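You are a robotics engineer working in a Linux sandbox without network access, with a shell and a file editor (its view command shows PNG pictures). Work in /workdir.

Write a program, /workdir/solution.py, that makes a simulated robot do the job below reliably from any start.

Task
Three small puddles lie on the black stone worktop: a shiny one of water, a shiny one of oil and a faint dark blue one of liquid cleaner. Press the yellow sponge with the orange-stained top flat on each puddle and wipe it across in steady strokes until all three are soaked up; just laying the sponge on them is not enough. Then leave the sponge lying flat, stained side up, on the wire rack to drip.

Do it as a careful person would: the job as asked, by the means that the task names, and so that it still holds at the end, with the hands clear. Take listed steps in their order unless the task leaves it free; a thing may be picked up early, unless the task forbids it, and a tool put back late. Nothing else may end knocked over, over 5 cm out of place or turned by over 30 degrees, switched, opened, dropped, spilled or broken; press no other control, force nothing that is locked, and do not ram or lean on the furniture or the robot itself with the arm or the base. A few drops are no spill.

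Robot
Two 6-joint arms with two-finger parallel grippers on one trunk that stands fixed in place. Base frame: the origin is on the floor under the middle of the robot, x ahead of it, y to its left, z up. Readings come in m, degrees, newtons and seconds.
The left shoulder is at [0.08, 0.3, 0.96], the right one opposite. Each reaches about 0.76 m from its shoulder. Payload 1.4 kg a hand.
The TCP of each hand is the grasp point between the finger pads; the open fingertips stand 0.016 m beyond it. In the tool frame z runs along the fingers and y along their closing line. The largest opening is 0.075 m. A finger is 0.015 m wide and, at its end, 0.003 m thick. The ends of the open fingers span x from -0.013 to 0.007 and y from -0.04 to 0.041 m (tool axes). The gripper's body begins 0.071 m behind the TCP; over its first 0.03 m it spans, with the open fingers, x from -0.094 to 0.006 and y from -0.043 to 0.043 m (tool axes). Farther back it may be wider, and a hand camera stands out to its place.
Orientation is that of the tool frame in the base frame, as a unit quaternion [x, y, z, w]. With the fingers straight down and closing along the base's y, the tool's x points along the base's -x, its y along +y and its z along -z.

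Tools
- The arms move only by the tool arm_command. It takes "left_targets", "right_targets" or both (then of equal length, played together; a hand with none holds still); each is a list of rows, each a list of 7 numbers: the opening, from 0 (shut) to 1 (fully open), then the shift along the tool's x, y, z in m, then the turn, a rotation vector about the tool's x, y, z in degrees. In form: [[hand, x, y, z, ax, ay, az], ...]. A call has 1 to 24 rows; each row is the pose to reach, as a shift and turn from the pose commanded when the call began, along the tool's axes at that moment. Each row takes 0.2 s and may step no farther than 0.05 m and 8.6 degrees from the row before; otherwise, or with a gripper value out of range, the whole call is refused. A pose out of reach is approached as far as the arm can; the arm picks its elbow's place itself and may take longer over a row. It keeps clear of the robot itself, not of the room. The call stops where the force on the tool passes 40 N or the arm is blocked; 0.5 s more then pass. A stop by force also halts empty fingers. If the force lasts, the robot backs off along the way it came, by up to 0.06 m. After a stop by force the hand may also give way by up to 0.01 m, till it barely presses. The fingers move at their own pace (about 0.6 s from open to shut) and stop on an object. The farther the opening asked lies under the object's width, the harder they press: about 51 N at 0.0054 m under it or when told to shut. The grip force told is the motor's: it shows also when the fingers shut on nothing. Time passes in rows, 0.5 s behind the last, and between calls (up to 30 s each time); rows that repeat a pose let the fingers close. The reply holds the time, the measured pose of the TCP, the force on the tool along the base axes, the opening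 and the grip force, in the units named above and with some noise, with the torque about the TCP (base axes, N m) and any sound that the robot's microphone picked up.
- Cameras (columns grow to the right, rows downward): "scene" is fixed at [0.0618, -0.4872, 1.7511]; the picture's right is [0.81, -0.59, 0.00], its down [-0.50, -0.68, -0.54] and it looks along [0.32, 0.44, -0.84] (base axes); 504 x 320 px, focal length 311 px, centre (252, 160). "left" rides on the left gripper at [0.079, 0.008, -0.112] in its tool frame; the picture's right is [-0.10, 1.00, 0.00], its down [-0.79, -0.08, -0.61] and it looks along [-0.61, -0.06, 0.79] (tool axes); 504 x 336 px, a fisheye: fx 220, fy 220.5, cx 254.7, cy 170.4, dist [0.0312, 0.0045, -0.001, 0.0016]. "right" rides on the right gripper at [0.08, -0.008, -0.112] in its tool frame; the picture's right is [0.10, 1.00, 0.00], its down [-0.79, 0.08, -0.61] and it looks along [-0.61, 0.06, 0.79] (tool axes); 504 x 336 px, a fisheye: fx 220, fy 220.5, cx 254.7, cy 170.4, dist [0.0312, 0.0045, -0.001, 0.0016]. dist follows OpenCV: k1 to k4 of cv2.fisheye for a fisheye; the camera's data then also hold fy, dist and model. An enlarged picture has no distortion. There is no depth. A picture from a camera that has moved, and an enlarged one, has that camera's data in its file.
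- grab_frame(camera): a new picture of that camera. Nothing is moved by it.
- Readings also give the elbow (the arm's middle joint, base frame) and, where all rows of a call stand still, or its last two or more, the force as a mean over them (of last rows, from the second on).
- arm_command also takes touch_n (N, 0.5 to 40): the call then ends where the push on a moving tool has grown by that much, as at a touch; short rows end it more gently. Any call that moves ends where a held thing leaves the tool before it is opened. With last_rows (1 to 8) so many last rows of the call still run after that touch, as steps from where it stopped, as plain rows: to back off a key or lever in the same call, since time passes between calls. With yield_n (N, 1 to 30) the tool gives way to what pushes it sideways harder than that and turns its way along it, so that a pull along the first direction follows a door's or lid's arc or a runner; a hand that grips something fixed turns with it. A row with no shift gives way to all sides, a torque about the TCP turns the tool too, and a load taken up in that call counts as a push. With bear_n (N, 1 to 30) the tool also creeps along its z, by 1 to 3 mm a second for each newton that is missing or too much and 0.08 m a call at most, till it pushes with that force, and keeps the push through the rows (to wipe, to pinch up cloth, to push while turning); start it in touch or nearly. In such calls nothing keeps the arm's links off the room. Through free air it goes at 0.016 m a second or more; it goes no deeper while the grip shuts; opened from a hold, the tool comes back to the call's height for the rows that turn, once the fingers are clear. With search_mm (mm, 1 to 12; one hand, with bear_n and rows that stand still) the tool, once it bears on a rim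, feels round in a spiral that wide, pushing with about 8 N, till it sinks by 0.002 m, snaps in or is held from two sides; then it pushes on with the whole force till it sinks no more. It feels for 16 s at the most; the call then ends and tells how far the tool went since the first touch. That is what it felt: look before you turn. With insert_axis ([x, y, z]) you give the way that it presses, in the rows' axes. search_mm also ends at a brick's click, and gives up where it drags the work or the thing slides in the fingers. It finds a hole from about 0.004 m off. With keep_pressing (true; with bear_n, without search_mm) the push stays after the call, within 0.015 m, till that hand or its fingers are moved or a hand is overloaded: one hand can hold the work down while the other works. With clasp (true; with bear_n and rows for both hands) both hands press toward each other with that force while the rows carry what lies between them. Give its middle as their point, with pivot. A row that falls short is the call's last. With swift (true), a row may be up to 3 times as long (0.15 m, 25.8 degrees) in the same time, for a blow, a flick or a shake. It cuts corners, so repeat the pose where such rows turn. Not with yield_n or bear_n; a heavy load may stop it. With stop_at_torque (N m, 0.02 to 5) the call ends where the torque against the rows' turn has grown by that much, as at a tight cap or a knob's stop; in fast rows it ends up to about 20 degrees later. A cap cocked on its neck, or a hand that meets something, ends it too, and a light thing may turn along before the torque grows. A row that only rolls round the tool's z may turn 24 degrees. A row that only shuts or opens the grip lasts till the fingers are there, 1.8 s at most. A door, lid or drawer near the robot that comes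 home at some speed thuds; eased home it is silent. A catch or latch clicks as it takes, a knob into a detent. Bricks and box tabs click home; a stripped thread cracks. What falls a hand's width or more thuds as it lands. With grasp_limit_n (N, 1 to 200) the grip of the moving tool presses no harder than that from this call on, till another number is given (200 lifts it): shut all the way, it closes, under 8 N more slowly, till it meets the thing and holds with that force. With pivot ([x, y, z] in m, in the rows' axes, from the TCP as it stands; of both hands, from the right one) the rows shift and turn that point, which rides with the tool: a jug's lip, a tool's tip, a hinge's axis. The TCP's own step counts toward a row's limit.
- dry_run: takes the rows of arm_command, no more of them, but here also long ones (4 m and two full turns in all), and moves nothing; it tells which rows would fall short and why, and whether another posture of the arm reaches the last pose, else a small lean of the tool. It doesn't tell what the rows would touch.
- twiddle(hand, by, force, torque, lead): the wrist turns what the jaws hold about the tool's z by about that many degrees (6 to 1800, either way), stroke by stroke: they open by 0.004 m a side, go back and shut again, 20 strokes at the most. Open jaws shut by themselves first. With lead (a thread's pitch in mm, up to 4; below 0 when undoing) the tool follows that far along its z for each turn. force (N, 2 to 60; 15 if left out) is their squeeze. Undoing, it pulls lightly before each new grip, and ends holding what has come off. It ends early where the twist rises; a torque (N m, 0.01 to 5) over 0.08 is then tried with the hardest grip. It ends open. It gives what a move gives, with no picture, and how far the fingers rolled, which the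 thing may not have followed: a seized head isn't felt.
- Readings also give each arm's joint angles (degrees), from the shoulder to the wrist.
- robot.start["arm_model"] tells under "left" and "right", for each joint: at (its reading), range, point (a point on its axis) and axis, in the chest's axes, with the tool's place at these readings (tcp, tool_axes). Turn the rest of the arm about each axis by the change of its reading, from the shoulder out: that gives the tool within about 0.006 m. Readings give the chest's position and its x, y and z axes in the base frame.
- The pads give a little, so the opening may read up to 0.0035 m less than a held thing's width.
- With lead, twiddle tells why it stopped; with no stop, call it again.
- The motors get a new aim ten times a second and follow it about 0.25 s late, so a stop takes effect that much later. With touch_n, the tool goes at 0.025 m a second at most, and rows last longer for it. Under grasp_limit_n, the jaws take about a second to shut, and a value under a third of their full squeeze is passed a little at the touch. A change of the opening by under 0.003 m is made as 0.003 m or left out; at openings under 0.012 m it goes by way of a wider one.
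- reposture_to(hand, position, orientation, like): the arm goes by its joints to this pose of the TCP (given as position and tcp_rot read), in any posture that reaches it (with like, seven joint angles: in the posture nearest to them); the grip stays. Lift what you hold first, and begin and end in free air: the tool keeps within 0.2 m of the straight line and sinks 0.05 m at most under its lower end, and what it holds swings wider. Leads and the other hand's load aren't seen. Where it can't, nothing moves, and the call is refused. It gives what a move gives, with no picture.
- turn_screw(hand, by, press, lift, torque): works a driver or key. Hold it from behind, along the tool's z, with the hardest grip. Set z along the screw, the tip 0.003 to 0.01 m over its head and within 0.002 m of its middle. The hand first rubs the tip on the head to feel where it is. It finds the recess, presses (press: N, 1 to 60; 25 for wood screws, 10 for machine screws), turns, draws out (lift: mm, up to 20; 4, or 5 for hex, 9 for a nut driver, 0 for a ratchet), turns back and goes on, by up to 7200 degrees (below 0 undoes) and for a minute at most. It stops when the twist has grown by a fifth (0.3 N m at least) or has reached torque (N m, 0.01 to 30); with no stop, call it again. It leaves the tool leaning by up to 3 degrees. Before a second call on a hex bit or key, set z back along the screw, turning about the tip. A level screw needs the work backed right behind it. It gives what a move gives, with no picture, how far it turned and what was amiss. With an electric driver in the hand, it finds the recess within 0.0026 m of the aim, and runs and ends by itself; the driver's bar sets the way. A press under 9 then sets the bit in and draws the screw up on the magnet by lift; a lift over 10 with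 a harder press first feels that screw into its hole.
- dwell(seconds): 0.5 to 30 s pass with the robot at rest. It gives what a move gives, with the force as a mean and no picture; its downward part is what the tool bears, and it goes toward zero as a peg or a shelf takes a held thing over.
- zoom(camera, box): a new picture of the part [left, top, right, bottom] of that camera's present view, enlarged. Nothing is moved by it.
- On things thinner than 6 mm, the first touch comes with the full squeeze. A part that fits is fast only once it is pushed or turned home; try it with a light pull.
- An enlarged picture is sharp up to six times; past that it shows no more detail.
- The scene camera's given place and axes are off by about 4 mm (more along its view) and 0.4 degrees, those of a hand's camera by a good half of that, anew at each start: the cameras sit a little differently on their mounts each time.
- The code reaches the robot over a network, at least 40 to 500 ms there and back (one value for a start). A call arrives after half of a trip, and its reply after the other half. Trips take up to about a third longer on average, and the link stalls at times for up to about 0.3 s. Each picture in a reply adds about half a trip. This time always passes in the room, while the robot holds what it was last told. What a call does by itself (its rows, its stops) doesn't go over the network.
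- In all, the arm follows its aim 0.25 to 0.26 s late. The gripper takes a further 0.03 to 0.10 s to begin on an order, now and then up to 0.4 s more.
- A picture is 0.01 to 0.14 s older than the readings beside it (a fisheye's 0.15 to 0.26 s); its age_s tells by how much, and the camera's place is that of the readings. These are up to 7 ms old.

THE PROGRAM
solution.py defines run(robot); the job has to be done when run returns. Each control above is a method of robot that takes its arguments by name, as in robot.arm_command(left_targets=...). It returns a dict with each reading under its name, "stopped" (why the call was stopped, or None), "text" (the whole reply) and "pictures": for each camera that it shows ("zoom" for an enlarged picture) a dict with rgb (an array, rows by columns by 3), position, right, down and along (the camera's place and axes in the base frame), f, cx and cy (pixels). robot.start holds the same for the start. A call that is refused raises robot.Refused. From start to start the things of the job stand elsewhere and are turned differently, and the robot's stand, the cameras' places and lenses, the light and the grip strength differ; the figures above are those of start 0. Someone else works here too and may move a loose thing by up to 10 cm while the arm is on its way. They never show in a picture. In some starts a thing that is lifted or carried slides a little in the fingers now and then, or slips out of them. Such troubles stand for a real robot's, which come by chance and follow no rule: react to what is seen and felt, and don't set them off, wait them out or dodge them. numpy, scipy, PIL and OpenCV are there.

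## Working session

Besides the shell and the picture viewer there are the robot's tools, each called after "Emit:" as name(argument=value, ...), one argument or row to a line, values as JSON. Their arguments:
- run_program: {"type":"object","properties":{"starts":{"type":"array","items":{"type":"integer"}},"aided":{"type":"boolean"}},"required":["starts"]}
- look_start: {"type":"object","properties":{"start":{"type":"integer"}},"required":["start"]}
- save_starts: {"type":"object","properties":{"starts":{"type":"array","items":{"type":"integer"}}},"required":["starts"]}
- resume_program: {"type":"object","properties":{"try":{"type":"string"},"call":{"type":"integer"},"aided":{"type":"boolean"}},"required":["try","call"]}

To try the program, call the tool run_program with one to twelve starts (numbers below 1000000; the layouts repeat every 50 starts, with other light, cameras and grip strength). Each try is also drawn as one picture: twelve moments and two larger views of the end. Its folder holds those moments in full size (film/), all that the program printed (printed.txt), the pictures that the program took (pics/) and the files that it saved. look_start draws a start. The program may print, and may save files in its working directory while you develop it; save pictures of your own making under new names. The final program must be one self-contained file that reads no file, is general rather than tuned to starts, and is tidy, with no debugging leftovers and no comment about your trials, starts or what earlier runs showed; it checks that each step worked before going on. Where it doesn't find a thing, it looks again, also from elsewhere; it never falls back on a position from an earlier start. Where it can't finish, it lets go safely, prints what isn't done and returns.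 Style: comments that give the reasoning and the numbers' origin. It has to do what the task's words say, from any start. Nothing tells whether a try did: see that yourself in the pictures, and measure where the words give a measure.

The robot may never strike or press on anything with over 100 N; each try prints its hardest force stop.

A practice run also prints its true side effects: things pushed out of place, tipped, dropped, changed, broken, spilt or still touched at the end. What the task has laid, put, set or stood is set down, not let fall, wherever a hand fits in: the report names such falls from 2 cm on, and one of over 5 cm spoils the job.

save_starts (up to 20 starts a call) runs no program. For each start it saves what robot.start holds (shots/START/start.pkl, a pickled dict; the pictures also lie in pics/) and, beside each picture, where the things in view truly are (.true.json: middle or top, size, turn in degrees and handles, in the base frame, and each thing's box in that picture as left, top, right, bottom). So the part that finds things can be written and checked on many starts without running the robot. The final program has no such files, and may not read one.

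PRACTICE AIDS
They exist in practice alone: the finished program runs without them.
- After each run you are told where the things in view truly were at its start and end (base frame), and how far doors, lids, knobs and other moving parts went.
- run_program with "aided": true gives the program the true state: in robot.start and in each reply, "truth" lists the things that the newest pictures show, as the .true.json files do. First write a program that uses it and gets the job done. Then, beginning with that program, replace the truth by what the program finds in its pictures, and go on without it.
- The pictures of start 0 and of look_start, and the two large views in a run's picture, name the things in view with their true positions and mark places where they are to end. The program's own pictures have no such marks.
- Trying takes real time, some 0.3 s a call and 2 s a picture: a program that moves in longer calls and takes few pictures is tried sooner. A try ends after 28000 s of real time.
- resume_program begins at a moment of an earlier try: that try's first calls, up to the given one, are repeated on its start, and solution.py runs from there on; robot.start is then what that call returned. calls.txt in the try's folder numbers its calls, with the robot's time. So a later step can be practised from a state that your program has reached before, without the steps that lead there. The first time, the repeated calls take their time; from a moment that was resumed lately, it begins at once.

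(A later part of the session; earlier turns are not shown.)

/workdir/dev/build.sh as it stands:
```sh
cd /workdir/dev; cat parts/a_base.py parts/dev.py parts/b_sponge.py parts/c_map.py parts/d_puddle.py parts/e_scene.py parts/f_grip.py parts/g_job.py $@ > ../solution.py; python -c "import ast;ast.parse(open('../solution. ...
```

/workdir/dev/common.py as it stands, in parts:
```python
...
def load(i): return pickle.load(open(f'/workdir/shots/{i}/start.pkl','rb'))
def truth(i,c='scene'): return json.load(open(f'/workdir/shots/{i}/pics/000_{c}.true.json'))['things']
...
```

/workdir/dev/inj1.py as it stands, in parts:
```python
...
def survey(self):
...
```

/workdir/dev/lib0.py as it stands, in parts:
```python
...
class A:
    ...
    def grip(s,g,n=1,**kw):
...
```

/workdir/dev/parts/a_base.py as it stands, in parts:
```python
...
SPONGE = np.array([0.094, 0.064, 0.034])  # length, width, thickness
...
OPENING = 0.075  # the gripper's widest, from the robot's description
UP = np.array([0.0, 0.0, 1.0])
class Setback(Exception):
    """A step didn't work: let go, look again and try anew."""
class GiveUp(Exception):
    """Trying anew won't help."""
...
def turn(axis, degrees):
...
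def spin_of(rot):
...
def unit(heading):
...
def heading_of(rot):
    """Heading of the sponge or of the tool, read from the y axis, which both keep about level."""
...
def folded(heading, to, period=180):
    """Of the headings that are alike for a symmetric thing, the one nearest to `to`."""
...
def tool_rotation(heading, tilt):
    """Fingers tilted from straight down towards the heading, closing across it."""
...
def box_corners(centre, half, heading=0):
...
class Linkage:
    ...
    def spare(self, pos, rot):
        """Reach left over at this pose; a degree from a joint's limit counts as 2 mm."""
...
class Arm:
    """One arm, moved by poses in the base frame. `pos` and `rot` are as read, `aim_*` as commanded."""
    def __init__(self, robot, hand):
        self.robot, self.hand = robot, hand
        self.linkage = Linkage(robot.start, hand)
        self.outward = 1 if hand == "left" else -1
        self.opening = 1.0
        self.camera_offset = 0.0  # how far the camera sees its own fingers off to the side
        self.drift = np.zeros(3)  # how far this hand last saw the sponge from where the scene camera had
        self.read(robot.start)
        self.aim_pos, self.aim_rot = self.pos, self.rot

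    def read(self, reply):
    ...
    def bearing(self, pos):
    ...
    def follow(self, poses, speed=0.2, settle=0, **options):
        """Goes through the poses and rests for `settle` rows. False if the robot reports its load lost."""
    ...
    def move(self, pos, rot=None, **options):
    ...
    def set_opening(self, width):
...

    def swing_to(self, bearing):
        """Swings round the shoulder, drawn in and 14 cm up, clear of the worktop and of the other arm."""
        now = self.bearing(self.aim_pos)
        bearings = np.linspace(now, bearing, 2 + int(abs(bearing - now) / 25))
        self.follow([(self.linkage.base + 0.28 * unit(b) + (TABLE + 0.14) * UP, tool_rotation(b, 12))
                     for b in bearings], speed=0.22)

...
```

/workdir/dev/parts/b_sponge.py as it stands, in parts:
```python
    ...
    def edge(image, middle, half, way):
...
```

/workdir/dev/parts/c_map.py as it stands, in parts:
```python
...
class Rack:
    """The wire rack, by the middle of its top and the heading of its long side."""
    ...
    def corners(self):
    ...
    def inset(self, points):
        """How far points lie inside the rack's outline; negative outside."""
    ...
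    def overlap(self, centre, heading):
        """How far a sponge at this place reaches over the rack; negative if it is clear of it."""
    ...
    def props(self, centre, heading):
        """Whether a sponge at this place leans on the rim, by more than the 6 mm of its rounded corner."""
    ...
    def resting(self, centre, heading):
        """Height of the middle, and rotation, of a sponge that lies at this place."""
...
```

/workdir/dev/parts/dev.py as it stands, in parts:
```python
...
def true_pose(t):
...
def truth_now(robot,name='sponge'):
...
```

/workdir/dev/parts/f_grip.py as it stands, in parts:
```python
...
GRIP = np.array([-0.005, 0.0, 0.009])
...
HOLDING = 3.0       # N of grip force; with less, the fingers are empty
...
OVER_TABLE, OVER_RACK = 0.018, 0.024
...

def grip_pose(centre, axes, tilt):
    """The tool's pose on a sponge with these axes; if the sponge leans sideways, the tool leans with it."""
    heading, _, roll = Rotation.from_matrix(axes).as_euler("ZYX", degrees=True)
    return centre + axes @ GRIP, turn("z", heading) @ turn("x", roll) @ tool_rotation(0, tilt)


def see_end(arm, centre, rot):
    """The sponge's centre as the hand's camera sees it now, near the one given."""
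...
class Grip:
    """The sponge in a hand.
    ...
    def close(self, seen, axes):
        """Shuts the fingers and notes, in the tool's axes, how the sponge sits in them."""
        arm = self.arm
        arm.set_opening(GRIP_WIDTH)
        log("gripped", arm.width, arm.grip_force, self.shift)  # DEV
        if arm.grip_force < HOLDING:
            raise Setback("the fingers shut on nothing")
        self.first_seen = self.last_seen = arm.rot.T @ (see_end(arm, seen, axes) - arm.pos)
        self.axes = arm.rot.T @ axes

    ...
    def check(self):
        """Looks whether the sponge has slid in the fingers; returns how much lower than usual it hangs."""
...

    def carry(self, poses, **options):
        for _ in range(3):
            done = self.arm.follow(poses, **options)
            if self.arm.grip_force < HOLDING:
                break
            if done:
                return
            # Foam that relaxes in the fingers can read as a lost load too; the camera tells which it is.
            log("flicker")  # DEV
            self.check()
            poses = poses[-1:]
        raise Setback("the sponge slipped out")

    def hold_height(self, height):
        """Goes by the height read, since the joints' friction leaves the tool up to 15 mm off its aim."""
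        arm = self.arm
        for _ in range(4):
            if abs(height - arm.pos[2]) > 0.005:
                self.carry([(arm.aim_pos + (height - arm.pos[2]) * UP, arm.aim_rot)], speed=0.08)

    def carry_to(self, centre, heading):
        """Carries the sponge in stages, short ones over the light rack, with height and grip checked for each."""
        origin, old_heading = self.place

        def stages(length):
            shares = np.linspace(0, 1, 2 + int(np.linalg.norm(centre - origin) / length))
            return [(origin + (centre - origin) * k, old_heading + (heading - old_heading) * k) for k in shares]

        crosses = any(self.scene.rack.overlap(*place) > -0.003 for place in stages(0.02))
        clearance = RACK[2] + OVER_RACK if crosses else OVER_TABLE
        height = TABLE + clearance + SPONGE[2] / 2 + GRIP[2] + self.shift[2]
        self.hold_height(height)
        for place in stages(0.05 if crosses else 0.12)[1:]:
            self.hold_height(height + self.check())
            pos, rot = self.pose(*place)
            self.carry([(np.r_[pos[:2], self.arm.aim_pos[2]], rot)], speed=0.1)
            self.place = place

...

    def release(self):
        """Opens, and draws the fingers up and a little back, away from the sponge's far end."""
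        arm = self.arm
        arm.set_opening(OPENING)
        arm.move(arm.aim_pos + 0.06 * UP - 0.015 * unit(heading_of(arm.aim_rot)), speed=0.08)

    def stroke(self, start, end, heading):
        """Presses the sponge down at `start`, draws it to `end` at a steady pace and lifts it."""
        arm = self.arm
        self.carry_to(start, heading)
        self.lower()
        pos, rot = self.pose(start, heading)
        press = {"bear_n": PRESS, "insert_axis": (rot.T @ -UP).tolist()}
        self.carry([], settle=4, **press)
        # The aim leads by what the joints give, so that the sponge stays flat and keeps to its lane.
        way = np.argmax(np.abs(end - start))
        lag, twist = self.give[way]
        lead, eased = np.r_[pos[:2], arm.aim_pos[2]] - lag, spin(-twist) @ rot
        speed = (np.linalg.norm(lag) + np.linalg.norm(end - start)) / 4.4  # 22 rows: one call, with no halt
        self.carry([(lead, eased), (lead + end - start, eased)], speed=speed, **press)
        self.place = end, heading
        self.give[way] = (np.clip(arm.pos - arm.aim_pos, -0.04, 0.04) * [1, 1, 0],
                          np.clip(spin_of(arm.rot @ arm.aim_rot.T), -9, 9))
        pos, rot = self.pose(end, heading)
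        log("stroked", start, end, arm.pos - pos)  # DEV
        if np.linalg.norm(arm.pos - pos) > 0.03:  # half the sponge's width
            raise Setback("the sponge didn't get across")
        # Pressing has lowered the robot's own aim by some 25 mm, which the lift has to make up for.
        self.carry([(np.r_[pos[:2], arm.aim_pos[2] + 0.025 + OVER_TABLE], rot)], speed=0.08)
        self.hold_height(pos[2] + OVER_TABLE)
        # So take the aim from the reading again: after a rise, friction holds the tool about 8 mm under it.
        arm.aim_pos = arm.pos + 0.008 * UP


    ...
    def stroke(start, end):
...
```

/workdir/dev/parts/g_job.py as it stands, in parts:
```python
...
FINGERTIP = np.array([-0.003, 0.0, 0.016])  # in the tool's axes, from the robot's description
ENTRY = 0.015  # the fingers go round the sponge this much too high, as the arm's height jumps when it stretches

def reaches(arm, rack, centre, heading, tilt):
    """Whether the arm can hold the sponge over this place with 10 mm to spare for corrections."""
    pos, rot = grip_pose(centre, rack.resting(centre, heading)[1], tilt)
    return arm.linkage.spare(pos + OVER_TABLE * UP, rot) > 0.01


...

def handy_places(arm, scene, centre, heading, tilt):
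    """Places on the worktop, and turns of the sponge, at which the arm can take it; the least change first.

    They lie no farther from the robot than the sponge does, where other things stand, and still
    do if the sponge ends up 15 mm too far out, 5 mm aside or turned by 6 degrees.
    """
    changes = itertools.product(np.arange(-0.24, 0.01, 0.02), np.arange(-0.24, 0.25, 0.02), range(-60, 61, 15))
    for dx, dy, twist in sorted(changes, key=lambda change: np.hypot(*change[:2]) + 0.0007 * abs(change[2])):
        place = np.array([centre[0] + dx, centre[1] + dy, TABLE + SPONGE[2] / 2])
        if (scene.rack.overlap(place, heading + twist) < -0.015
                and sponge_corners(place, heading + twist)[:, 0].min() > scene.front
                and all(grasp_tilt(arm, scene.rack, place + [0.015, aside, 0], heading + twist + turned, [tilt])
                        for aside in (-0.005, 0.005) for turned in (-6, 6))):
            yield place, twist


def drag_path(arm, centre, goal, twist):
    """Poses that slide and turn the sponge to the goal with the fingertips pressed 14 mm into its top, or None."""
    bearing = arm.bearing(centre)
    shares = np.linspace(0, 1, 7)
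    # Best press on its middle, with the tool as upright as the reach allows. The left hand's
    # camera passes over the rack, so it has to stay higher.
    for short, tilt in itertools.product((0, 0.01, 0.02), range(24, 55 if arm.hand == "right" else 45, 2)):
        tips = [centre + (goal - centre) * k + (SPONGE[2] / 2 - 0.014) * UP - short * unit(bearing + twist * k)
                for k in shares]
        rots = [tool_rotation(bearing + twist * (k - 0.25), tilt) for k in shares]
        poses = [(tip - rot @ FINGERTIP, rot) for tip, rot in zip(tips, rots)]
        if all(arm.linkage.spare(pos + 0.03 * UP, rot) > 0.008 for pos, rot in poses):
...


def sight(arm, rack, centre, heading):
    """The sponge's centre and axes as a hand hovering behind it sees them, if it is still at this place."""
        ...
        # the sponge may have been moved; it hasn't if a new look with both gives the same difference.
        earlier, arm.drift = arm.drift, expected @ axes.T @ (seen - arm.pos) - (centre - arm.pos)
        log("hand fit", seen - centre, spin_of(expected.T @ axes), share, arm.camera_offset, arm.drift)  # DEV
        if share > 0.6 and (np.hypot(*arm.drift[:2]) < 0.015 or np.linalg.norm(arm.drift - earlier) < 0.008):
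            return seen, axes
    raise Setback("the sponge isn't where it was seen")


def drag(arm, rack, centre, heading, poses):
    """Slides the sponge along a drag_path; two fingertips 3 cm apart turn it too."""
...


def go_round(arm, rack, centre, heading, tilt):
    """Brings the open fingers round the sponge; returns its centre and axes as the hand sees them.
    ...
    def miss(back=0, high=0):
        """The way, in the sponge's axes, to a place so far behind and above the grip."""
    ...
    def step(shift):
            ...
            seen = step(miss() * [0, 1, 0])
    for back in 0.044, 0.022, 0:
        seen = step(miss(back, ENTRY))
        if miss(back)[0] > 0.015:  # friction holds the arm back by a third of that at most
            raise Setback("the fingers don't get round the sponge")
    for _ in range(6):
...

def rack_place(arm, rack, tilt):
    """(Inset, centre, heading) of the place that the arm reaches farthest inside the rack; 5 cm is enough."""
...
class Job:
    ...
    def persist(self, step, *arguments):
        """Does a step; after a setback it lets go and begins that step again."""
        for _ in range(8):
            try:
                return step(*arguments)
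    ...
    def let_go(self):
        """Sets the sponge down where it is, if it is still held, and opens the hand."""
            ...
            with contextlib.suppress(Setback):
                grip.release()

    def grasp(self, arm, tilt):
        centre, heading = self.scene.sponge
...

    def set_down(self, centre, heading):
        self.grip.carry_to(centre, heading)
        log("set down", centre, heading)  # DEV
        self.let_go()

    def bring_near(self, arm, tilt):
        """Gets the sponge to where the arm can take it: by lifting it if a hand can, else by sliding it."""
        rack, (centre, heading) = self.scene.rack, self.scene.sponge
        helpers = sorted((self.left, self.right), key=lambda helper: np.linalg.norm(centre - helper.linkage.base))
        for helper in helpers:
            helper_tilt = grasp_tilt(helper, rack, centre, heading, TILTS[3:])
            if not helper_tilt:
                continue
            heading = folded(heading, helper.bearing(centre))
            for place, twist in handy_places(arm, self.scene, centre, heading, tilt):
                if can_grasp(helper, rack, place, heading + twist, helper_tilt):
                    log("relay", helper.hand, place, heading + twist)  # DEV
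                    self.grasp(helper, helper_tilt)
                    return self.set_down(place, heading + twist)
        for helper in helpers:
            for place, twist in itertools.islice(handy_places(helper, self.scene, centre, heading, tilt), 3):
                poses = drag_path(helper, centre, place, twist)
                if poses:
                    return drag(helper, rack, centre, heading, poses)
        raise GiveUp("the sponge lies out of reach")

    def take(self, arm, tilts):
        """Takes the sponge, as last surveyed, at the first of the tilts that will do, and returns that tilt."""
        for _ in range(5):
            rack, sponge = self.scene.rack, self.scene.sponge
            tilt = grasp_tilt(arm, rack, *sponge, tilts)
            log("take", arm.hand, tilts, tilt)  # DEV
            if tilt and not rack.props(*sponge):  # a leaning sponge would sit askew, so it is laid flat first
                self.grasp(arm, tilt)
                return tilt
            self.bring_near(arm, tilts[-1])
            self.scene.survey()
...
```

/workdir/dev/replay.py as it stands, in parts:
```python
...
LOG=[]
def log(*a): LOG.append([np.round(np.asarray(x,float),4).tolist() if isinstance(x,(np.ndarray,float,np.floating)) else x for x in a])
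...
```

View /workdir/runs/027_start45/film.png

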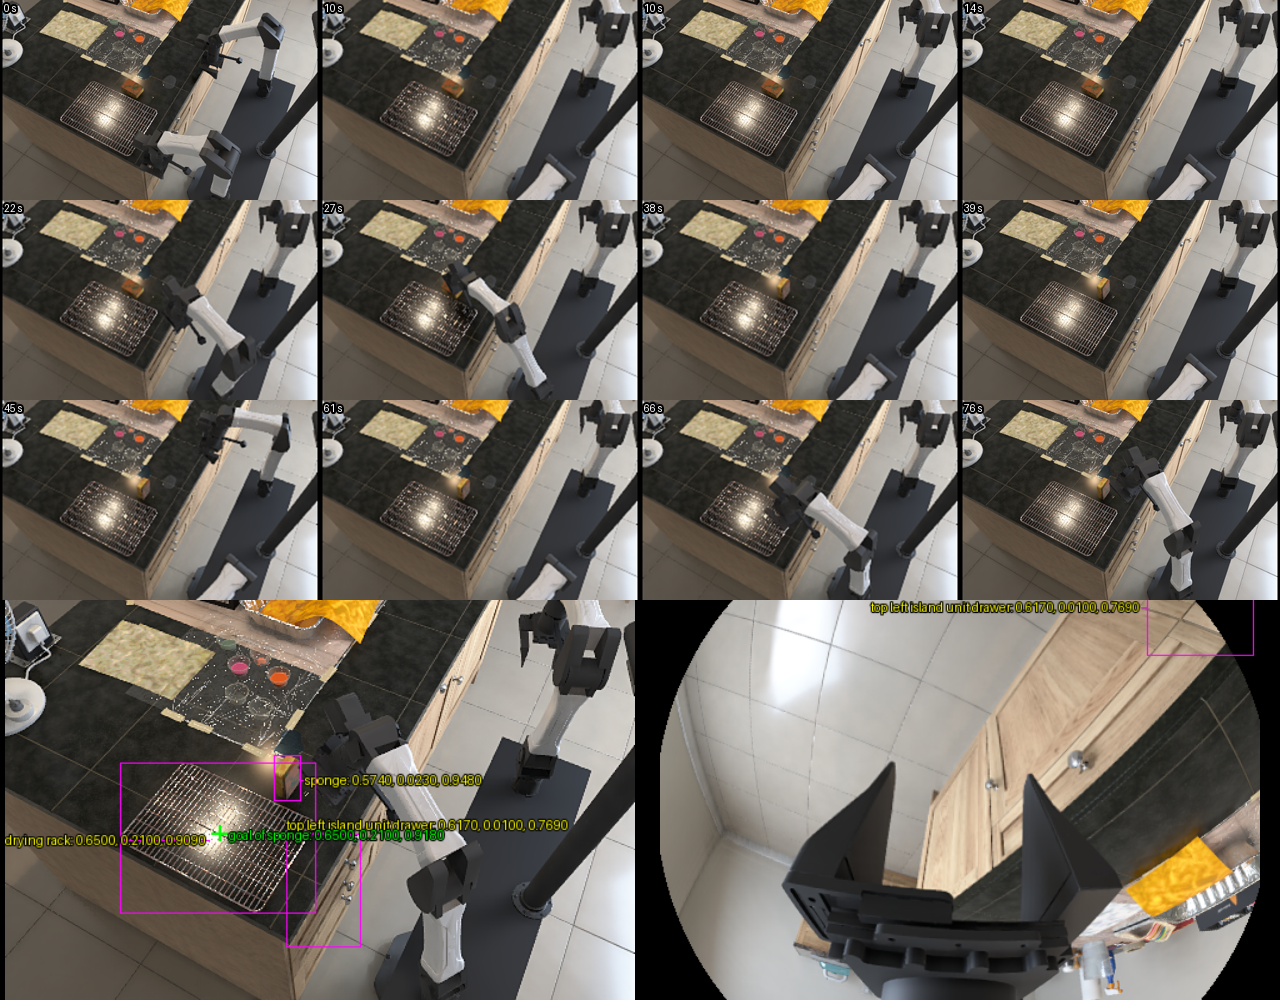

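```bash
cd /workdir/dev; cat > t_reach.py <<'EOF'
from replay import *
from common import load,truth
def layout(i):
    st=load(i); T=truth(i)
    class R: start=st
    arms={h:Arm(R,h) for h in('left','right')}
    sp=[t for t in T if t['name']=='sponge'][0]; rk=[t for t in T if t['name']=='drying rack' and 'top' in t][0]
    c,h=true_pose(sp); c[2]=0.917
    return arms,Rack(np.array(rk['top']),rk['yaw']),c,h
if __name__=='__main__':
  for i in range(50):
    arms,rack,c,h=layout(i)
    out=f'{i:2d} rack {rack.centre[:2].round(2).tolist()} sp {c[:2].round(3).tolist()} h {h:6.1f} gap {-rack.overlap(c,h):.3f} '
    for n,a in arms.items():
        hh=folded(h,a.bearing(c)); best=[]
        for s in (0,0.028):
            best.append(max((round(1000*a.linkage.spare(*grip_pose(c-s*unit(hh)+0.01*UP,turn('z',hh),t))),t) for t in range(20,47,2)))
        out+=f' {n[0]} {best}'
    print(out)
  print(arms['right'].linkage.__dict__)
EOF
python t_reach.py
```

```text
 0 rack [0.59, 0.17] sp [0.587, -0.041] h  -14.2 gap 0.040  l [(16, 46), (40, 46)] r [(24, 46), (40, 46)]
 1 rack [0.6, 0.21] sp [0.577, 0.0] h    8.9 gap 0.041  l [(17, 46), (33, 46)] r [(42, 46), (64, 46)]
 2 rack [0.6, 0.16] sp [0.569, -0.039] h    6.4 gap 0.032  l [(2, 46), (19, 46)] r [(66, 46), (88, 46)]
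 3 rack [0.65, 0.11] sp [0.646, -0.085] h   -1.3 gap 0.032  l [(-68, 46), (-48, 46)] r [(17, 46), (40, 46)]
 4 rack [0.65, 0.11] sp [0.647, -0.081] h    7.0 gap 0.023  l [(-80, 46), (-63, 46)] r [(21, 46), (46, 46)]
 5 rack [0.65, 0.11] sp [0.653, -0.09] h  -20.9 gap 0.023  l [(-57, 46), (-32, 46)] r [(-14, 46), (2, 46)]
 6 rack [0.6, 0.18] sp [0.563, -0.037] h   84.9 gap 0.028  l [(-40, 46), (-34, 46)] r [(5, 46), (12, 46)]
 7 rack [0.6, 0.11] sp [0.599, -0.092] h   -5.1 gap 0.036  l [(-34, 46), (-13, 46)] r [(54, 46), (76, 46)]
 8 rack [0.65, 0.11] sp [0.622, -0.083] h   -2.6 gap 0.029  l [(-48, 46), (-28, 46)] r [(34, 46), (57, 46)]
 9 rack [0.6, 0.11] sp [0.601, -0.08] h    9.7 gap 0.021  l [(-52, 46), (-38, 46)] r [(61, 46), (85, 46)]
10 rack [0.6, 0.16] sp [0.581, -0.049] h   -7.0 gap 0.041  l [(8, 46), (30, 46)] r [(45, 46), (64, 46)]
11 rack [0.6, 0.16] sp [0.584, -0.023] h   -9.7 gap 0.014  l [(24, 46), (47, 46)] r [(24, 46), (41, 46)]
12 rack [0.6, 0.16] sp [0.568, -0.035] h   14.2 gap 0.022  l [(-10, 46), (3, 46)] r [(70, 46), (95, 46)]
13 rack [0.6, 0.11] sp [0.572, -0.091] h   -1.3 gap 0.038  l [(-21, 46), (-3, 46)] r [(80, 46), (102, 46)]
14 rack [0.6, 0.11] sp [0.554, -0.087] h   83.0 gap 0.016  l [(-54, 46), (-47, 46)] r [(26, 46), (31, 46)]
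15 rack [0.65, 0.11] sp [0.653, -0.078] h  -16.2 gap 0.014  l [(-53, 46), (-28, 46)] r [(-12, 46), (6, 46)]
16 rack [0.65, 0.11] sp [0.652, -0.085] h   84.2 gap 0.015  l [(-136, 46), (-130, 46)] r [(-70, 46), (-65, 46)]
17 rack [0.59, 0.26] sp [0.594, 0.06] h   92.6 gap 0.026  l [(-27, 46), (-23, 46)] r [(-68, 46), (-61, 46)]
18 rack [0.6, 0.16] sp [0.562, -0.038] h    0.0 gap 0.036  l [(19, 46), (37, 46)] r [(63, 46), (84, 46)]
19 rack [0.65, 0.16] sp [0.651, -0.032] h   -5.8 gap 0.025  l [(-36, 46), (-13, 46)] r [(-17, 46), (4, 46)]
20 rack [0.6, 0.16] sp [0.602, -0.037] h  -10.9 gap 0.027  l [(4, 46), (27, 46)] r [(16, 46), (34, 46)]
21 rack [0.6, 0.16] sp [0.589, -0.027] h    2.6 gap 0.023  l [(3, 46), (21, 46)] r [(40, 46), (62, 46)]
22 rack [0.6, 0.16] sp [0.588, -0.036] h    9.7 gap 0.027  l [(-15, 46), (1, 46)] r [(52, 46), (76, 46)]
23 rack [0.6, 0.16] sp [0.591, -0.045] h    0.0 gap 0.043  l [(-6, 46), (13, 46)] r [(45, 46), (66, 46)]
24 rack [0.6, 0.16] sp [0.565, -0.021] h   -1.9 gap 0.017  l [(30, 46), (50, 46)] r [(49, 46), (69, 46)]
25 rack [0.6, 0.16] sp [0.598, -0.046] h    7.0 gap 0.038  l [(-23, 46), (-7, 46)] r [(47, 46), (70, 46)]
26 rack [0.6, 0.16] sp [0.569, -0.026] h    1.9 gap 0.022  l [(18, 46), (37, 46)] r [(54, 46), (75, 46)]
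27 rack [0.6, 0.16] sp [0.584, -0.033] h   -1.3 gap 0.030  l [(8, 46), (28, 46)] r [(42, 46), (63, 46)]
28 rack [0.6, 0.16] sp [0.55, -0.038] h   91.3 gap 0.020  l [(-12, 46), (-3, 46)] r [(0, 46), (4, 46)]
29 rack [0.65, 0.11] sp [0.657, -0.091] h   17.4 gap 0.026  l [(-114, 46), (-102, 46)] r [(19, 46), (45, 46)]
30 rack [0.6, 0.16] sp [0.567, -0.036] h   99.7 gap 0.014  l [(-7, 46), (5, 46)] r [(-38, 46), (-39, 46)]
31 rack [0.65, 0.16] sp [0.626, -0.042] h    6.4 gap 0.035  l [(-39, 46), (-21, 46)] r [(22, 46), (46, 46)]
32 rack [0.6, 0.16] sp [0.595, -0.037] h   80.4 gap 0.015  l [(-81, 46), (-78, 46)] r [(-14, 46), (-5, 46)]
33 rack [0.6, 0.21] sp [0.591, 0.021] h  -17.6 gap 0.014  l [(48, 46), (73, 46)] r [(-23, 46), (-11, 46)]
34 rack [0.6, 0.16] sp [0.598, -0.03] h    0.0 gap 0.028  l [(-2, 46), (18, 46)] r [(31, 46), (53, 46)]
35 rack [0.6, 0.16] sp [0.588, -0.032] h    1.9 gap 0.028  l [(1, 46), (20, 46)] r [(43, 46), (64, 46)]
36 rack [0.6, 0.11] sp [0.594, -0.082] h   -3.2 gap 0.027  l [(-27, 46), (-7, 46)] r [(56, 46), (78, 46)]
37 rack [0.6, 0.11] sp [0.562, -0.103] h    3.8 gap 0.048  l [(-32, 46), (-17, 46)] r [(98, 46), (121, 46)]
38 rack [0.6, 0.23] sp [0.554, 0.017] h   87.4 gap 0.037  l [(-11, 46), (-7, 46)] r [(-6, 46), (2, 46)]
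39 rack [0.6, 0.16] sp [0.577, -0.035] h   88.7 gap 0.017  l [(-42, 46), (-34, 46)] r [(-18, 46), (-13, 46)]
40 rack [0.65, 0.16] sp [0.639, -0.033] h   89.4 gap 0.016  l [(-96, 46), (-89, 46)] r [(-78, 46), (-73, 46)]
41 rack [0.6, 0.11] sp [0.581, -0.088] h   28.6 gap 0.017  l [(-90, 46), (-86, 46)] r [(83, 46), (108, 46)]
42 rack [0.65, 0.11] sp [0.655, -0.098] h    2.6 gap 0.044  l [(-89, 46), (-70, 46)] r [(17, 46), (42, 46)]
43 rack [0.6, 0.16] sp [0.57, -0.043] h    3.8 gap 0.038  l [(4, 46), (21, 46)] r [(64, 46), (86, 46)]
44 rack [0.65, 0.11] sp [0.644, -0.09] h   -3.8 gap 0.035  l [(-66, 46), (-45, 46)] r [(18, 46), (40, 46)]
45 rack [0.65, 0.21] sp [0.636, 0.029] h   -5.7 gap 0.014  l [(7, 46), (31, 46)] r [(-38, 46), (-19, 46)]
46 rack [0.65, 0.21] sp [0.651, 0.012] h    8.9 gap 0.029  l [(-31, 46), (-12, 46)] r [(-22, 46), (2, 46)]
47 rack [0.59, 0.17] sp [0.591, -0.029] h  -18.8 gap 0.024  l [(23, 46), (48, 46)] r [(5, 46), (18, 46)]
48 rack [0.65, 0.21] sp [0.614, 0.016] h   -9.7 gap 0.025  l [(22, 46), (46, 46)] r [(-20, 46), (-4, 46)]
49 rack [0.6, 0.11] sp [0.563, -0.082] h   -2.6 gap 0.028  l [(-7, 46), (12, 46)] r [(81, 46), (102, 46)]
{'range': array([[ -88.,  118.],
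       [   2.,  175.],
       [ -88.,   88.],
       [   2.,  178.],
       [-118.,  118.]]), 'base': array([ 0.0599, -0.2999,  0.    ]), 'shoulder_out': np.float64(0.020020489504505145), 'shoulder_z': np.float64(0.96), 'upper': np.float64(0.26398202590328), 'fore': np.float64(0.25215641970808517), 'elbow_zero': np.float64(13.767233472989574), 'wrist_link': np.float64(0.07397044614612983), 'wrist_in_tool': array([-4.40133868e-02,  5.11239003e-05, -1.66238240e-01])}
```

```bash
cd /workdir/dev; cp -r parts parts_v3; python - <<'EOF'
s=open('parts/a_base.py').read()
s=s.replace('''        self.drift = np.zeros(3)  # how far this hand last saw the sponge from where the scene camera had
''','''        self.drift = np.zeros(3)  # how far this hand sees things from where the scene camera does
        self.last_drift = np.zeros(3)  # the same at the last look, even if that wasn't believed
''')
s=s.replace('''    def swing_to(self, bearing):''','''    def hold_height(self, height):
        """Goes by the height read, since the joints' friction leaves the tool up to 15 mm off its aim."""
        for _ in range(4):
            if abs(height - self.pos[2]) > 0.005:
                self.move(self.aim_pos + (height - self.pos[2]) * UP, speed=0.08)

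    def release(self):
        """Opens, and draws the fingers up and a little back, away from the sponge's far end."""
        self.set_opening(OPENING)
        self.move(self.aim_pos + 0.06 * UP - 0.015 * unit(heading_of(self.aim_rot)), speed=0.08)

    def swing_to(self, bearing):''')
open('parts/a_base.py','w').write(s)

s=open('parts/f_grip.py').read()
a=s.index('    def hold_height'); b=s.index('    def carry_to')
s=s[:a]+s[b:]
a=s.index('    def release'); b=s.index('    def stroke(self')
s=s[:a]+s[b:]
s=s.replace('self.hold_height','self.arm.hold_height')
s=s.replace('''        self.arm.hold_height(pos[2] + OVER_TABLE)''','''        arm.hold_height(pos[2] + OVER_TABLE)''')
s=s.replace('''        arm = self.arm
        self.last_seen = arm.rot.T @ (see_end(arm, arm.pos''','''        arm = self.arm
        if arm.grip_force < HOLDING:
            raise Setback("the sponge slipped out")
        self.last_seen = arm.rot.T @ (see_end(arm, arm.pos''')
a=s.index('    def carry(self'); b=s.index('    def carry_to')
s=s[:a]+'''    def carry(self, poses, **options):
        """Foam that relaxes in the fingers can read as a lost load too; the grip and the camera tell which it is."""
        for _ in range(3):
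            if self.arm.follow(poses, **options) and self.arm.grip_force >= HOLDING:
                return
            log("flicker")  # DEV
            self.check()
            poses = poses[-1:]
        raise Setback("the sponge keeps slipping")

'''+s[b:]
s=s.replace('''def grip_pose(centre, axes, tilt):
    """The tool's pose on a sponge with these axes; if the sponge leans sideways, the tool leans with it."""
    heading, _, roll = Rotation.from_matrix(axes).as_euler("ZYX", degrees=True)
    return centre + axes @ GRIP,''','''def grip_pose(centre, axes, tilt, short=0):
    """The tool's pose on a sponge with these axes, so far short of its middle; it leans sideways with the sponge."""
    heading, _, roll = Rotation.from_matrix(axes).as_euler("ZYX", degrees=True)
    return centre + axes @ (GRIP - [short, 0, 0]),''')
open('parts/f_grip.py','w').write(s)

s=open('parts/g_job.py').read()
a=s.index('def reaches'); b=s.index('def handy_places')
s=s[:a]+'''def reaches(arm, rack, centre, heading, tilt, short=0):
    """Whether the arm can hold the sponge over this place with 10 mm to spare for corrections."""
    pos, rot = grip_pose(centre, rack.resting(centre, heading)[1], tilt, short)
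    return arm.linkage.spare(pos + arm.drift + OVER_TABLE * UP, rot) > 0.01


def camera_clears(rack, point, heading, tilt):
    """The hand's camera hangs 15 cm behind the fingertips, and past a tilt of 42 too low to pass over the rack."""
    return tilt <= 42 or rack.inset(point - 0.15 * unit(heading)) < -0.02


def can_grasp(arm, rack, centre, heading, tilt, short=0):
    """Whether the arm reaches the sponge, coming from 9 cm behind it, with fingers and camera clear of the rack."""
    fingers = box_corners(centre - short * unit(heading), [0.015, 0.042, 0], heading)
    free = rack.inset(fingers).max() < -0.008 and all(
        camera_clears(rack, centre - back * unit(heading), heading, tilt) for back in (0, 0.09))
    raised = rack.inset(centre) > 0 or rack.props(centre, heading)
    return (free or raised) and reaches(arm, rack, centre, heading, tilt, short)


def grasp_tilt(arm, rack, centre, heading, tilts, short=0):
    """The first of the tilts at which the arm can take the sponge, or None."""
    heading = folded(heading, arm.bearing(centre))
    return next((tilt for tilt in tilts if can_grasp(arm, rack, centre, heading, tilt, short)), None)


'''+s[b:]
a=s.index('def drag_path'); b=s.index('def sight')
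s=s[:a]+s[b:]
s=s.replace('''        earlier, arm.drift = arm.drift, expected @ axes.T @ (seen - arm.pos) - (centre - arm.pos)
        log("hand fit", seen - centre, spin_of(expected.T @ axes), share, arm.camera_offset, arm.drift)  # DEV
        if share > 0.6 and (np.hypot(*arm.drift[:2]) < 0.015 or np.linalg.norm(arm.drift - earlier) < 0.008):
            return seen, axes
''','''        drift = expected @ axes.T @ (seen - arm.pos) - (centre - arm.pos)
        log("hand fit", seen - centre, spin_of(expected.T @ axes), share, arm.camera_offset, drift)  # DEV
        known, arm.last_drift = (arm.drift, arm.last_drift), drift
        if share > 0.6 and (np.hypot(*drift[:2]) < 0.015 or np.linalg.norm(drift - known, axis=1).min() < 0.008):
            arm.drift = drift
            return seen, axes
''')
a=s.index('def drag('); b=s.index('def go_round')
s=s[:a]+s[b:]
s=s.replace('def go_round(arm, rack, centre, heading, tilt):','def go_round(arm, rack, centre, heading, tilt, short=0):')
s=s.replace('''    for back in 0.044, 0.022, 0:
        seen = step(miss(back, ENTRY))
        if miss(back)[0] > 0.015:  # friction holds the arm back by a third of that at most
''','''    for back in np.linspace(0.066, short, 4)[1:]:
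        seen = step(miss(back, ENTRY))
        if miss(back)[0] > 0.012:  # friction holds the arm back by a third of that
''')
s=s.replace('''def rack_place(''','''def tow(arm, rack, centre, heading, tilt, short, goal, twist):
    """Holds the sponge lightly, so far short of its middle, and draws it to the goal while turning it."""
    log("tow", arm.hand, centre, heading, tilt, short, goal - centre, twist)  # DEV
    go_round(arm, rack, centre, heading, tilt, short)
    arm.set_opening(0.046)  # a harder squeeze on its end would push it out of the fingers
    log("towing", arm.width, arm.grip_force)  # DEV
    start, start_rot = grip_pose(centre, rack.resting(centre, heading)[1], tilt, short)
    end, end_rot = grip_pose(goal, turn("z", heading + twist), tilt, short)
    end = end + arm.pos - start
    arm.hold_height(arm.pos[2] + 0.012)  # so that the fingertips don't rub
    arm.move(np.r_[end[:2], arm.aim_pos[2]], end_rot @ start_rot.T @ arm.aim_rot, speed=0.06)
    arm.hold_height(end[2])
    arm.release()


def twist_path(arm, rack, centre, twist):
    """Poses that turn the tool about its fingertips on the sponge's top, as near its middle as they reach, or None."""
    bearing = arm.bearing(centre)
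    headings = bearing + twist * np.linspace(-0.5, 0.5, 7)
    for short, tilt in itertools.product((0, 0.01, 0.02), range(24, 55, 2)):
        tips = centre + SPONGE[2] / 2 * UP - short * unit(bearing)
        poses = [(tips - tool_rotation(heading, tilt) @ FINGERTIP, tool_rotation(heading, tilt)) for heading in headings]
        if (all(arm.linkage.spare(pos + arm.drift, rot) > 0.008 for pos, rot in poses)
                and all(camera_clears(rack, tips, heading, tilt) for heading in headings)):
            log("twist path", arm.hand, centre, twist, short, tilt)  # DEV
            return poses
    return None


def twist_sponge(arm, rack, centre, heading, poses):
    """Turns the sponge on the spot with two fingertips on its top. Pulling it that way could tip it up."""
    pos, rot = poses[0]
    arm.opening = 0.03 / OPENING
    arm.swing_to(arm.bearing(centre))
    arm.move(pos + 0.06 * UP - 0.07 * unit(heading_of(rot)), rot, settle=1)
    sight(arm, rack, centre, heading)
    arm.move(pos + arm.drift + 0.025 * UP)
    arm.hold_height(pos[2] + arm.drift[2] - 0.01)  # a dent of 1 cm gives the tips their hold
    log("pressed", arm.pos - pos - arm.drift, truth_now(arm.robot))  # DEV
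    arm.follow([(np.r_[(pos + arm.drift)[:2], arm.aim_pos[2]], rot) for pos, rot in poses], speed=0.04, settle=1)
    log("twisted", arm.pos - poses[-1][0] - arm.drift, truth_now(arm.robot))  # DEV
    arm.move(arm.aim_pos + 0.09 * UP, speed=0.1)


def rack_place(''')
a=s.index('    def grasp(self'); b=s.index('    def take(self')
s=s[:a]+'''    def set_down(self, centre, heading):
        self.grip.carry_to(centre, heading)
        log("set down", centre, heading)  # DEV
        self.let_go()

    def bring_near(self, arm, tilt):
        """Tows the sponge to where the arm can take it; if no hand gets round it, turns its end to the nearer one."""
        rack, (centre, heading) = self.scene.rack, self.scene.sponge
        helpers = sorted((self.left, self.right), key=lambda helper: np.linalg.norm(centre - helper.linkage.base))
        # At 28 mm short of the middle the fingers still hold 25 mm of the sponge. With no drag on the
        # soft wrist, the tool may tilt 4 degrees more than in wiping.
        for short, helper in itertools.product((0, 0.014, 0.028), helpers):
            helper_tilt = grasp_tilt(helper, rack, centre, heading, range(40, 51, 2), short)
            heading = folded(heading, helper.bearing(centre))
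            for place, twist in handy_places(arm, self.scene, centre, heading, tilt) if helper_tilt else ():
                if can_grasp(helper, rack, place, heading + twist, helper_tilt, short):
                    return tow(helper, rack, centre, heading, helper_tilt, short, place, twist)
        for helper in helpers:
            twist = np.clip(folded(helper.bearing(centre) - heading, 0), -55, 55)  # more would cost too much reach
            poses = twist_path(helper, rack, centre, twist)
            if poses:
                return twist_sponge(helper, rack, centre, heading, poses)
        raise GiveUp("the sponge lies out of reach")

'''+s[b:]
s=s.replace('''            rack, sponge = self.scene.rack, self.scene.sponge
            tilt = grasp_tilt(arm, rack, *sponge, tilts)
            log("take", arm.hand, tilts, tilt)  # DEV
            if tilt and not rack.props(*sponge):  # a leaning sponge would sit askew, so it is laid flat first
                self.grasp(arm, tilt)
                return tilt
''','''            rack, (centre, heading) = self.scene.rack, self.scene.sponge
            heading = folded(heading, arm.bearing(centre))
            tilt = grasp_tilt(arm, rack, centre, heading, tilts)
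            log("take", arm.hand, tilts, tilt)  # DEV
            if tilt and not rack.props(centre, heading):  # a leaning sponge would sit askew, so it is laid flat first
                seen, axes = go_round(arm, rack, centre, heading, tilt)
                self.grip = Grip(arm, self.scene, centre, heading)
                self.grip.close(seen, axes)
                return tilt
''')
s=s.replace("                grip.release()","                grip.arm.release()")
open('parts/g_job.py','w').write(s)
EOF
sh build.sh
cat > t_bring.py <<'EOF'
# offline: which steps bring the sponge to the right hand in each layout, with the scene camera off by e
from t_reach import *
import replay,sys
class Done(Exception): pass
def sim(a):
    i,e=a
    arms,rack,c,h=layout(i); steps=[]
    job=Job.__new__(Job); job.left,job.right=arms['left'],arms['right']
    class S: pass
    sc=job.scene=S(); sc.rack=Rack(rack.centre+e,rack.heading); sc.sponge=(c+e,h); sc.front=sc.rack.corners()[:,0].min(); sc.survey=lambda:None
    def tow(arm,rack,centre,heading,tilt,short,goal,twist): steps.append(f'tow {arm.hand[0]} t{tilt} s{short} d{np.round(goal-centre,2)[:2].tolist()} {twist}'); sc.sponge=(goal,heading+twist)
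    def tw(arm,rack,centre,heading,poses):
        t=heading_of(poses[-1][1])-heading_of(poses[0][1]); steps.append(f'twist {arm.hand[0]} {t:.0f} s{LOG[-1][4]} t{LOG[-1][5]}'); sc.sponge=(centre,heading+t)
    def gr(*a): raise Done
    replay.tow=tow; replay.twist_sponge=tw; replay.go_round=gr
    try: job.take(job.right,[46] if rack.centre[0]>0.62 else [40,42,44,46])
    except Done: pass
    except GiveUp as g: steps.append('GIVEUP '+str(g))
    return i,steps
from multiprocessing import Pool
if __name__=='__main__':
  with Pool(2) as p:
    for e in ([0,0,0],[0.015,0.005,0]):
        print(e)
        for i,st in p.imap(sim,[(i,np.array(e)) for i in range(50)]):
            if st: print(' ',i,'; '.join(st),flush=True)
EOF
time python t_bring.py
```

```text
[0, 0, 0]
  5 twist r 40 s0 t44
  6 tow r t50 s0 d[-0.0, -0.0] -30
  15 twist r 37 s0 t46
  16 twist r -55 s0 t46
  17 twist l 55 s0 t36; tow l t40 s0 d[-0.04, -0.02] 45
  19 tow r t50 s0.028 d[-0.04, -0.02] 15
  28 twist r -55 s0 t30
  30 twist r -55 s0 t34
  32 twist r -54 s0 t40
  33 tow l t40 s0 d[-0.04, -0.02] 15
  38 twist l 55 s0 t32; tow l t40 s0 d[-0.0, -0.0] 45
  39 twist r -55 s0 t36
  40 twist r -55 s0 t48; tow r t48 s0 d[-0.02, -0.02] 0
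  45 twist l -19 s0.01 t42; twist l 0 s0.01 t42; twist l 0 s0.01 t42; twist l 0 s0.01 t42; twist l 0 s0.01 t42; GIVEUP the sponge can't be brought within reach
  46 tow r t50 s0.028 d[-0.06, -0.02] 0
  47 tow r t50 s0 d[-0.0, -0.0] 30
  48 tow l t44 s0 d[-0.04, -0.02] 15
[0.015, 0.005, 0]
  0 tow r t48 s0 d[-0.0, -0.0] 30
  3 tow r t50 s0 d[-0.02, -0.02] 15
  4 tow r t48 s0 d[-0.02, -0.02] 15
  5 twist r 40 s0 t48; tow r t48 s0 d[-0.02, -0.02] 0
  6 twist r -55 s0 t36
  11 tow r t48 s0 d[-0.0, -0.02] 15
  14 tow r t48 s0 d[-0.0, -0.02] -15
  15 twist r 37 s0 t48; tow r t50 s0 d[-0.04, -0.02] 0
  16 twist r -55 s0 t50; tow r t48 s0 d[-0.02, -0.02] -15
  17 twist l 55 s0 t40; tow l t40 s0 d[-0.06, -0.02] 45
  19 twist r 30 s0 t52; tow r t50 s0.014 d[-0.04, -0.02] 0
  20 tow r t50 s0 d[-0.0, -0.0] 30
  28 twist r -55 s0 t34
  29 tow r t50 s0 d[-0.04, -0.0] 0
  30 twist r -55 s0 t38
  31 tow r t48 s0 d[-0.02, -0.0] 15
  32 twist r -54 s0 t42
  33 tow l t42 s0 d[-0.04, -0.0] 30
  38 twist l 55 s0 t36; tow l t40 s0 d[-0.02, -0.0] 45
  39 twist r -55 s0 t40
  40 twist r -55 s0 t52; tow r t50 s0 d[-0.04, -0.02] 0
  42 tow r t50 s0 d[-0.02, -0.02] 15
  44 tow r t50 s0 d[-0.02, -0.0] 15
  45 twist l -19 s0.02 t42; twist l 0 s0.02 t42; twist l 0 s0.02 t42; twist l 0 s0.02 t42; twist l 0 s0.02 t42; GIVEUP the sponge can't be brought within reach
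  46 twist r 19 s0.01 t52; tow r t50 s0.028 d[-0.06, -0.02] 0
  47 tow l t46 s0 d[-0.04, -0.0] 15
  48 tow l t48 s0 d[-0.06, -0.02] 15
real	0m1.229s
user	0m1.639s
sys	0m0.202s
```

```bash
cd /workdir/dev; python - <<'EOF'
s=open('parts/g_job.py').read()
a=s.index('def can_grasp'); b=s.index('def handy_places')
s=s[:a]+'''def can_grasp(arm, rack, centre, heading, tilt, short=0):
    """Whether the arm reaches the sponge, coming from 9 cm behind it, with fingers and camera clear of the rack."""
    fingers = box_corners(centre - short * unit(heading), [0.015, 0.042, 0], heading)
    # A finger that comes down on the rim leaves the grip too high, which does for towing but not for wiping.
    free = rack.inset(fingers).max() < (0 if short else -0.008) and all(
        camera_clears(rack, centre - back * unit(heading), heading, tilt) for back in (0, 0.09))
    raised = rack.inset(centre) > 0 or rack.props(centre, heading)
    return (free or raised) and reaches(arm, rack, centre, heading, tilt, short)


def grasp_tilt(arm, rack, centre, heading, tilts, short=0):
    """The first of the tilts at which the arm can take the sponge, or None."""
    heading = folded(heading, arm.bearing(centre))
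    return next((tilt for tilt in tilts if can_grasp(arm, rack, centre, heading, tilt, short)), None)


'''+s[b:]
a=s.index('def twist_path'); b=s.index('def rack_place')
s=s[:a]+'''def nudge_path(arm, rack, centre, goal, twist):
    """Poses that turn the sponge and slide it a little towards the goal with the fingertips on its top, or None.

    Pulled at its top, the sponge may tip instead of sliding, the more easily the nearer the tips are
    to its edge. So they go 2 cm at most, too little to topple it, and less if they fall short of its middle.
    """
    bearing = arm.bearing(centre)
    shares = np.linspace(0, 1, 7)
    headings = bearing + twist * (shares - 0.5)
    for short, tilt in itertools.product((0, 0.01, 0.02), range(24, 55, 2)):
        pull = (goal - centre) * (0.02 - short) / max(0.02, np.linalg.norm(goal - centre))
        tips = centre + SPONGE[2] / 2 * UP - short * unit(bearing) + np.outer(shares, pull * [1, 1, 0])
        rots = [tool_rotation(heading, tilt) for heading in headings]
        poses = [(tip - rot @ FINGERTIP, rot) for tip, rot in zip(tips, rots)]
        if (all(arm.linkage.spare(pos + arm.drift, rot) > 0.008 for pos, rot in poses)
                and all(camera_clears(rack, tip, heading, tilt) for tip, heading in zip(tips, headings))):
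            log("nudge", arm.hand, centre, twist, short, tilt, pull)  # DEV
            return poses
    return None


def nudge(arm, rack, centre, heading, poses):
    """Moves the sponge along a nudge_path, with the fingertips 3 cm apart so that they can turn it."""
    pos, rot = poses[0]
    arm.opening = 0.03 / OPENING
    arm.swing_to(arm.bearing(centre))
    arm.move(pos + 0.06 * UP - 0.07 * unit(heading_of(rot)), rot, settle=1)
    sight(arm, rack, centre, heading)
    arm.move(pos + arm.drift + 0.025 * UP)
    arm.hold_height(pos[2] + arm.drift[2] - 0.01)  # a dent of 1 cm gives the tips their hold
    log("pressed", arm.pos - pos - arm.drift, truth_now(arm.robot))  # DEV
    offset = arm.aim_pos - pos
    arm.follow([(pos + offset, rot) for pos, rot in poses], speed=0.04, settle=1)
    log("nudged", arm.pos - poses[-1][0] - arm.drift, truth_now(arm.robot))  # DEV
    arm.move(arm.aim_pos + 0.09 * UP, speed=0.1)


'''+s[b:]
a=s.index('''        for helper in helpers:
            twist = np.clip'''); b=s.index('''        raise GiveUp("the sponge lies out of reach")''')
s=s[:a]+'''        for helper in helpers:
            for place, twist in itertools.islice(handy_places(helper, self.scene, centre, heading, tilt), 3):
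                poses = nudge_path(helper, rack, centre, place, twist)
                if poses:
                    return nudge(helper, rack, centre, heading, poses)
'''+s[b:]
s=s.replace('''"""Tows the sponge to where the arm can take it; if no hand gets round it, turns its end to the nearer one."""''','''"""Tows the sponge to where the arm can take it; if no hand gets round it, nudges it till one does."""''')
s=s.replace('''        for _ in range(5):
            rack, (centre''','''        for _ in range(8):
            rack, (centre''')
open('parts/g_job.py','w').write(s)
s=open('t_bring.py').read()
s=s.replace("sc.sponge=(centre,heading+t)","sc.sponge=(centre+0.5*np.array(LOG[-1][6]),heading+t)").replace("replay.twist_sponge","replay.nudge").replace("f'twist","f'nudge")
open('t_bring.py','w').write(s)
EOF
sh build.sh; python t_bring.py
```

```text
[0, 0, 0]
  5 nudge r 30 s0 t44
  6 tow r t50 s0 d[-0.0, -0.0] -30
  15 nudge r 30 s0 t44
  16 nudge r -45 s0 t46
  17 nudge l 60 s0 t38; tow l t40 s0 d[-0.04, -0.0] 45
  19 tow r t50 s0.028 d[-0.04, -0.02] 15
  28 nudge r -15 s0 t28
  30 nudge r -30 s0 t32
  32 nudge r -15 s0 t36
  33 tow l t40 s0 d[-0.04, -0.02] 15
  38 nudge l 60 s0 t36; tow l t40 s0 d[-0.0, -0.0] 30
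  39 nudge r -30 s0 t34
  40 nudge r -60 s0 t50
  45 tow l t46 s0.014 d[-0.06, -0.02] 15
  46 tow r t50 s0.028 d[-0.06, -0.02] 0
  47 tow r t50 s0 d[-0.0, -0.0] 30
  48 tow l t44 s0 d[-0.04, -0.02] 15
[0.015, 0.005, 0]
  0 tow r t48 s0 d[-0.0, -0.0] 30
  3 tow r t50 s0 d[-0.02, -0.02] 15
  4 tow r t48 s0 d[-0.02, -0.02] 15
  5 nudge r 45 s0 t48
  6 nudge r -30 s0 t34
  11 tow r t48 s0 d[-0.0, -0.02] 15
  14 tow r t48 s0 d[-0.0, -0.02] -15
  15 nudge r 15 s0 t46; tow r t50 s0 d[-0.02, -0.02] 15
  16 nudge r -60 s0 t52
  17 nudge l 60 s0 t40; tow l t40 s0 d[-0.04, -0.02] 45
  19 nudge r 30 s0 t52; tow r t50 s0 d[-0.04, -0.0] 0
  20 tow r t50 s0 d[-0.0, -0.0] 30
  28 nudge r -15 s0 t30
  29 tow r t50 s0 d[-0.04, -0.0] 0
  30 nudge r -30 s0 t34
  31 tow r t48 s0 d[-0.02, -0.0] 15
  32 nudge r -60 s0 t44
  33 tow l t42 s0 d[-0.04, -0.0] 30
  38 nudge l 60 s0 t38; tow l t40 s0 d[-0.02, -0.0] 30
  39 nudge r -30 s0 t36
  40 nudge r -60 s0 t54; tow r t48 s0 d[-0.02, -0.02] 0
  42 tow r t50 s0 d[-0.02, -0.02] 15
  44 tow r t50 s0 d[-0.02, -0.0] 15
  45 tow l t48 s0.014 d[-0.06, -0.04] 15
  46 nudge r 0 s0 t54; nudge r 15 s0 t52; tow r t50 s0.014 d[-0.04, -0.02] 0
  47 tow l t46 s0 d[-0.04, -0.0] 15
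  48 tow l t48 s0 d[-0.06, -0.02] 15
```

```bash
cd /workdir/dev
cat > inj3.py <<'EOF'


# ---- dev: only bring the sponge near and take it
def run(robot):
    job=Job(robot); sc=job.scene
    def go():
        sc.survey()
        job.take(job.right,[46] if sc.rack.centre[0]>0.625 else [40,42,44,46])
    try: job.persist(go); log('DONE',truth_now(robot)); job.let_go()
    except GiveUp as e: log('GAVEUP',str(e))
EOF
sh build.sh inj3.py
```

```text
(no output)
```

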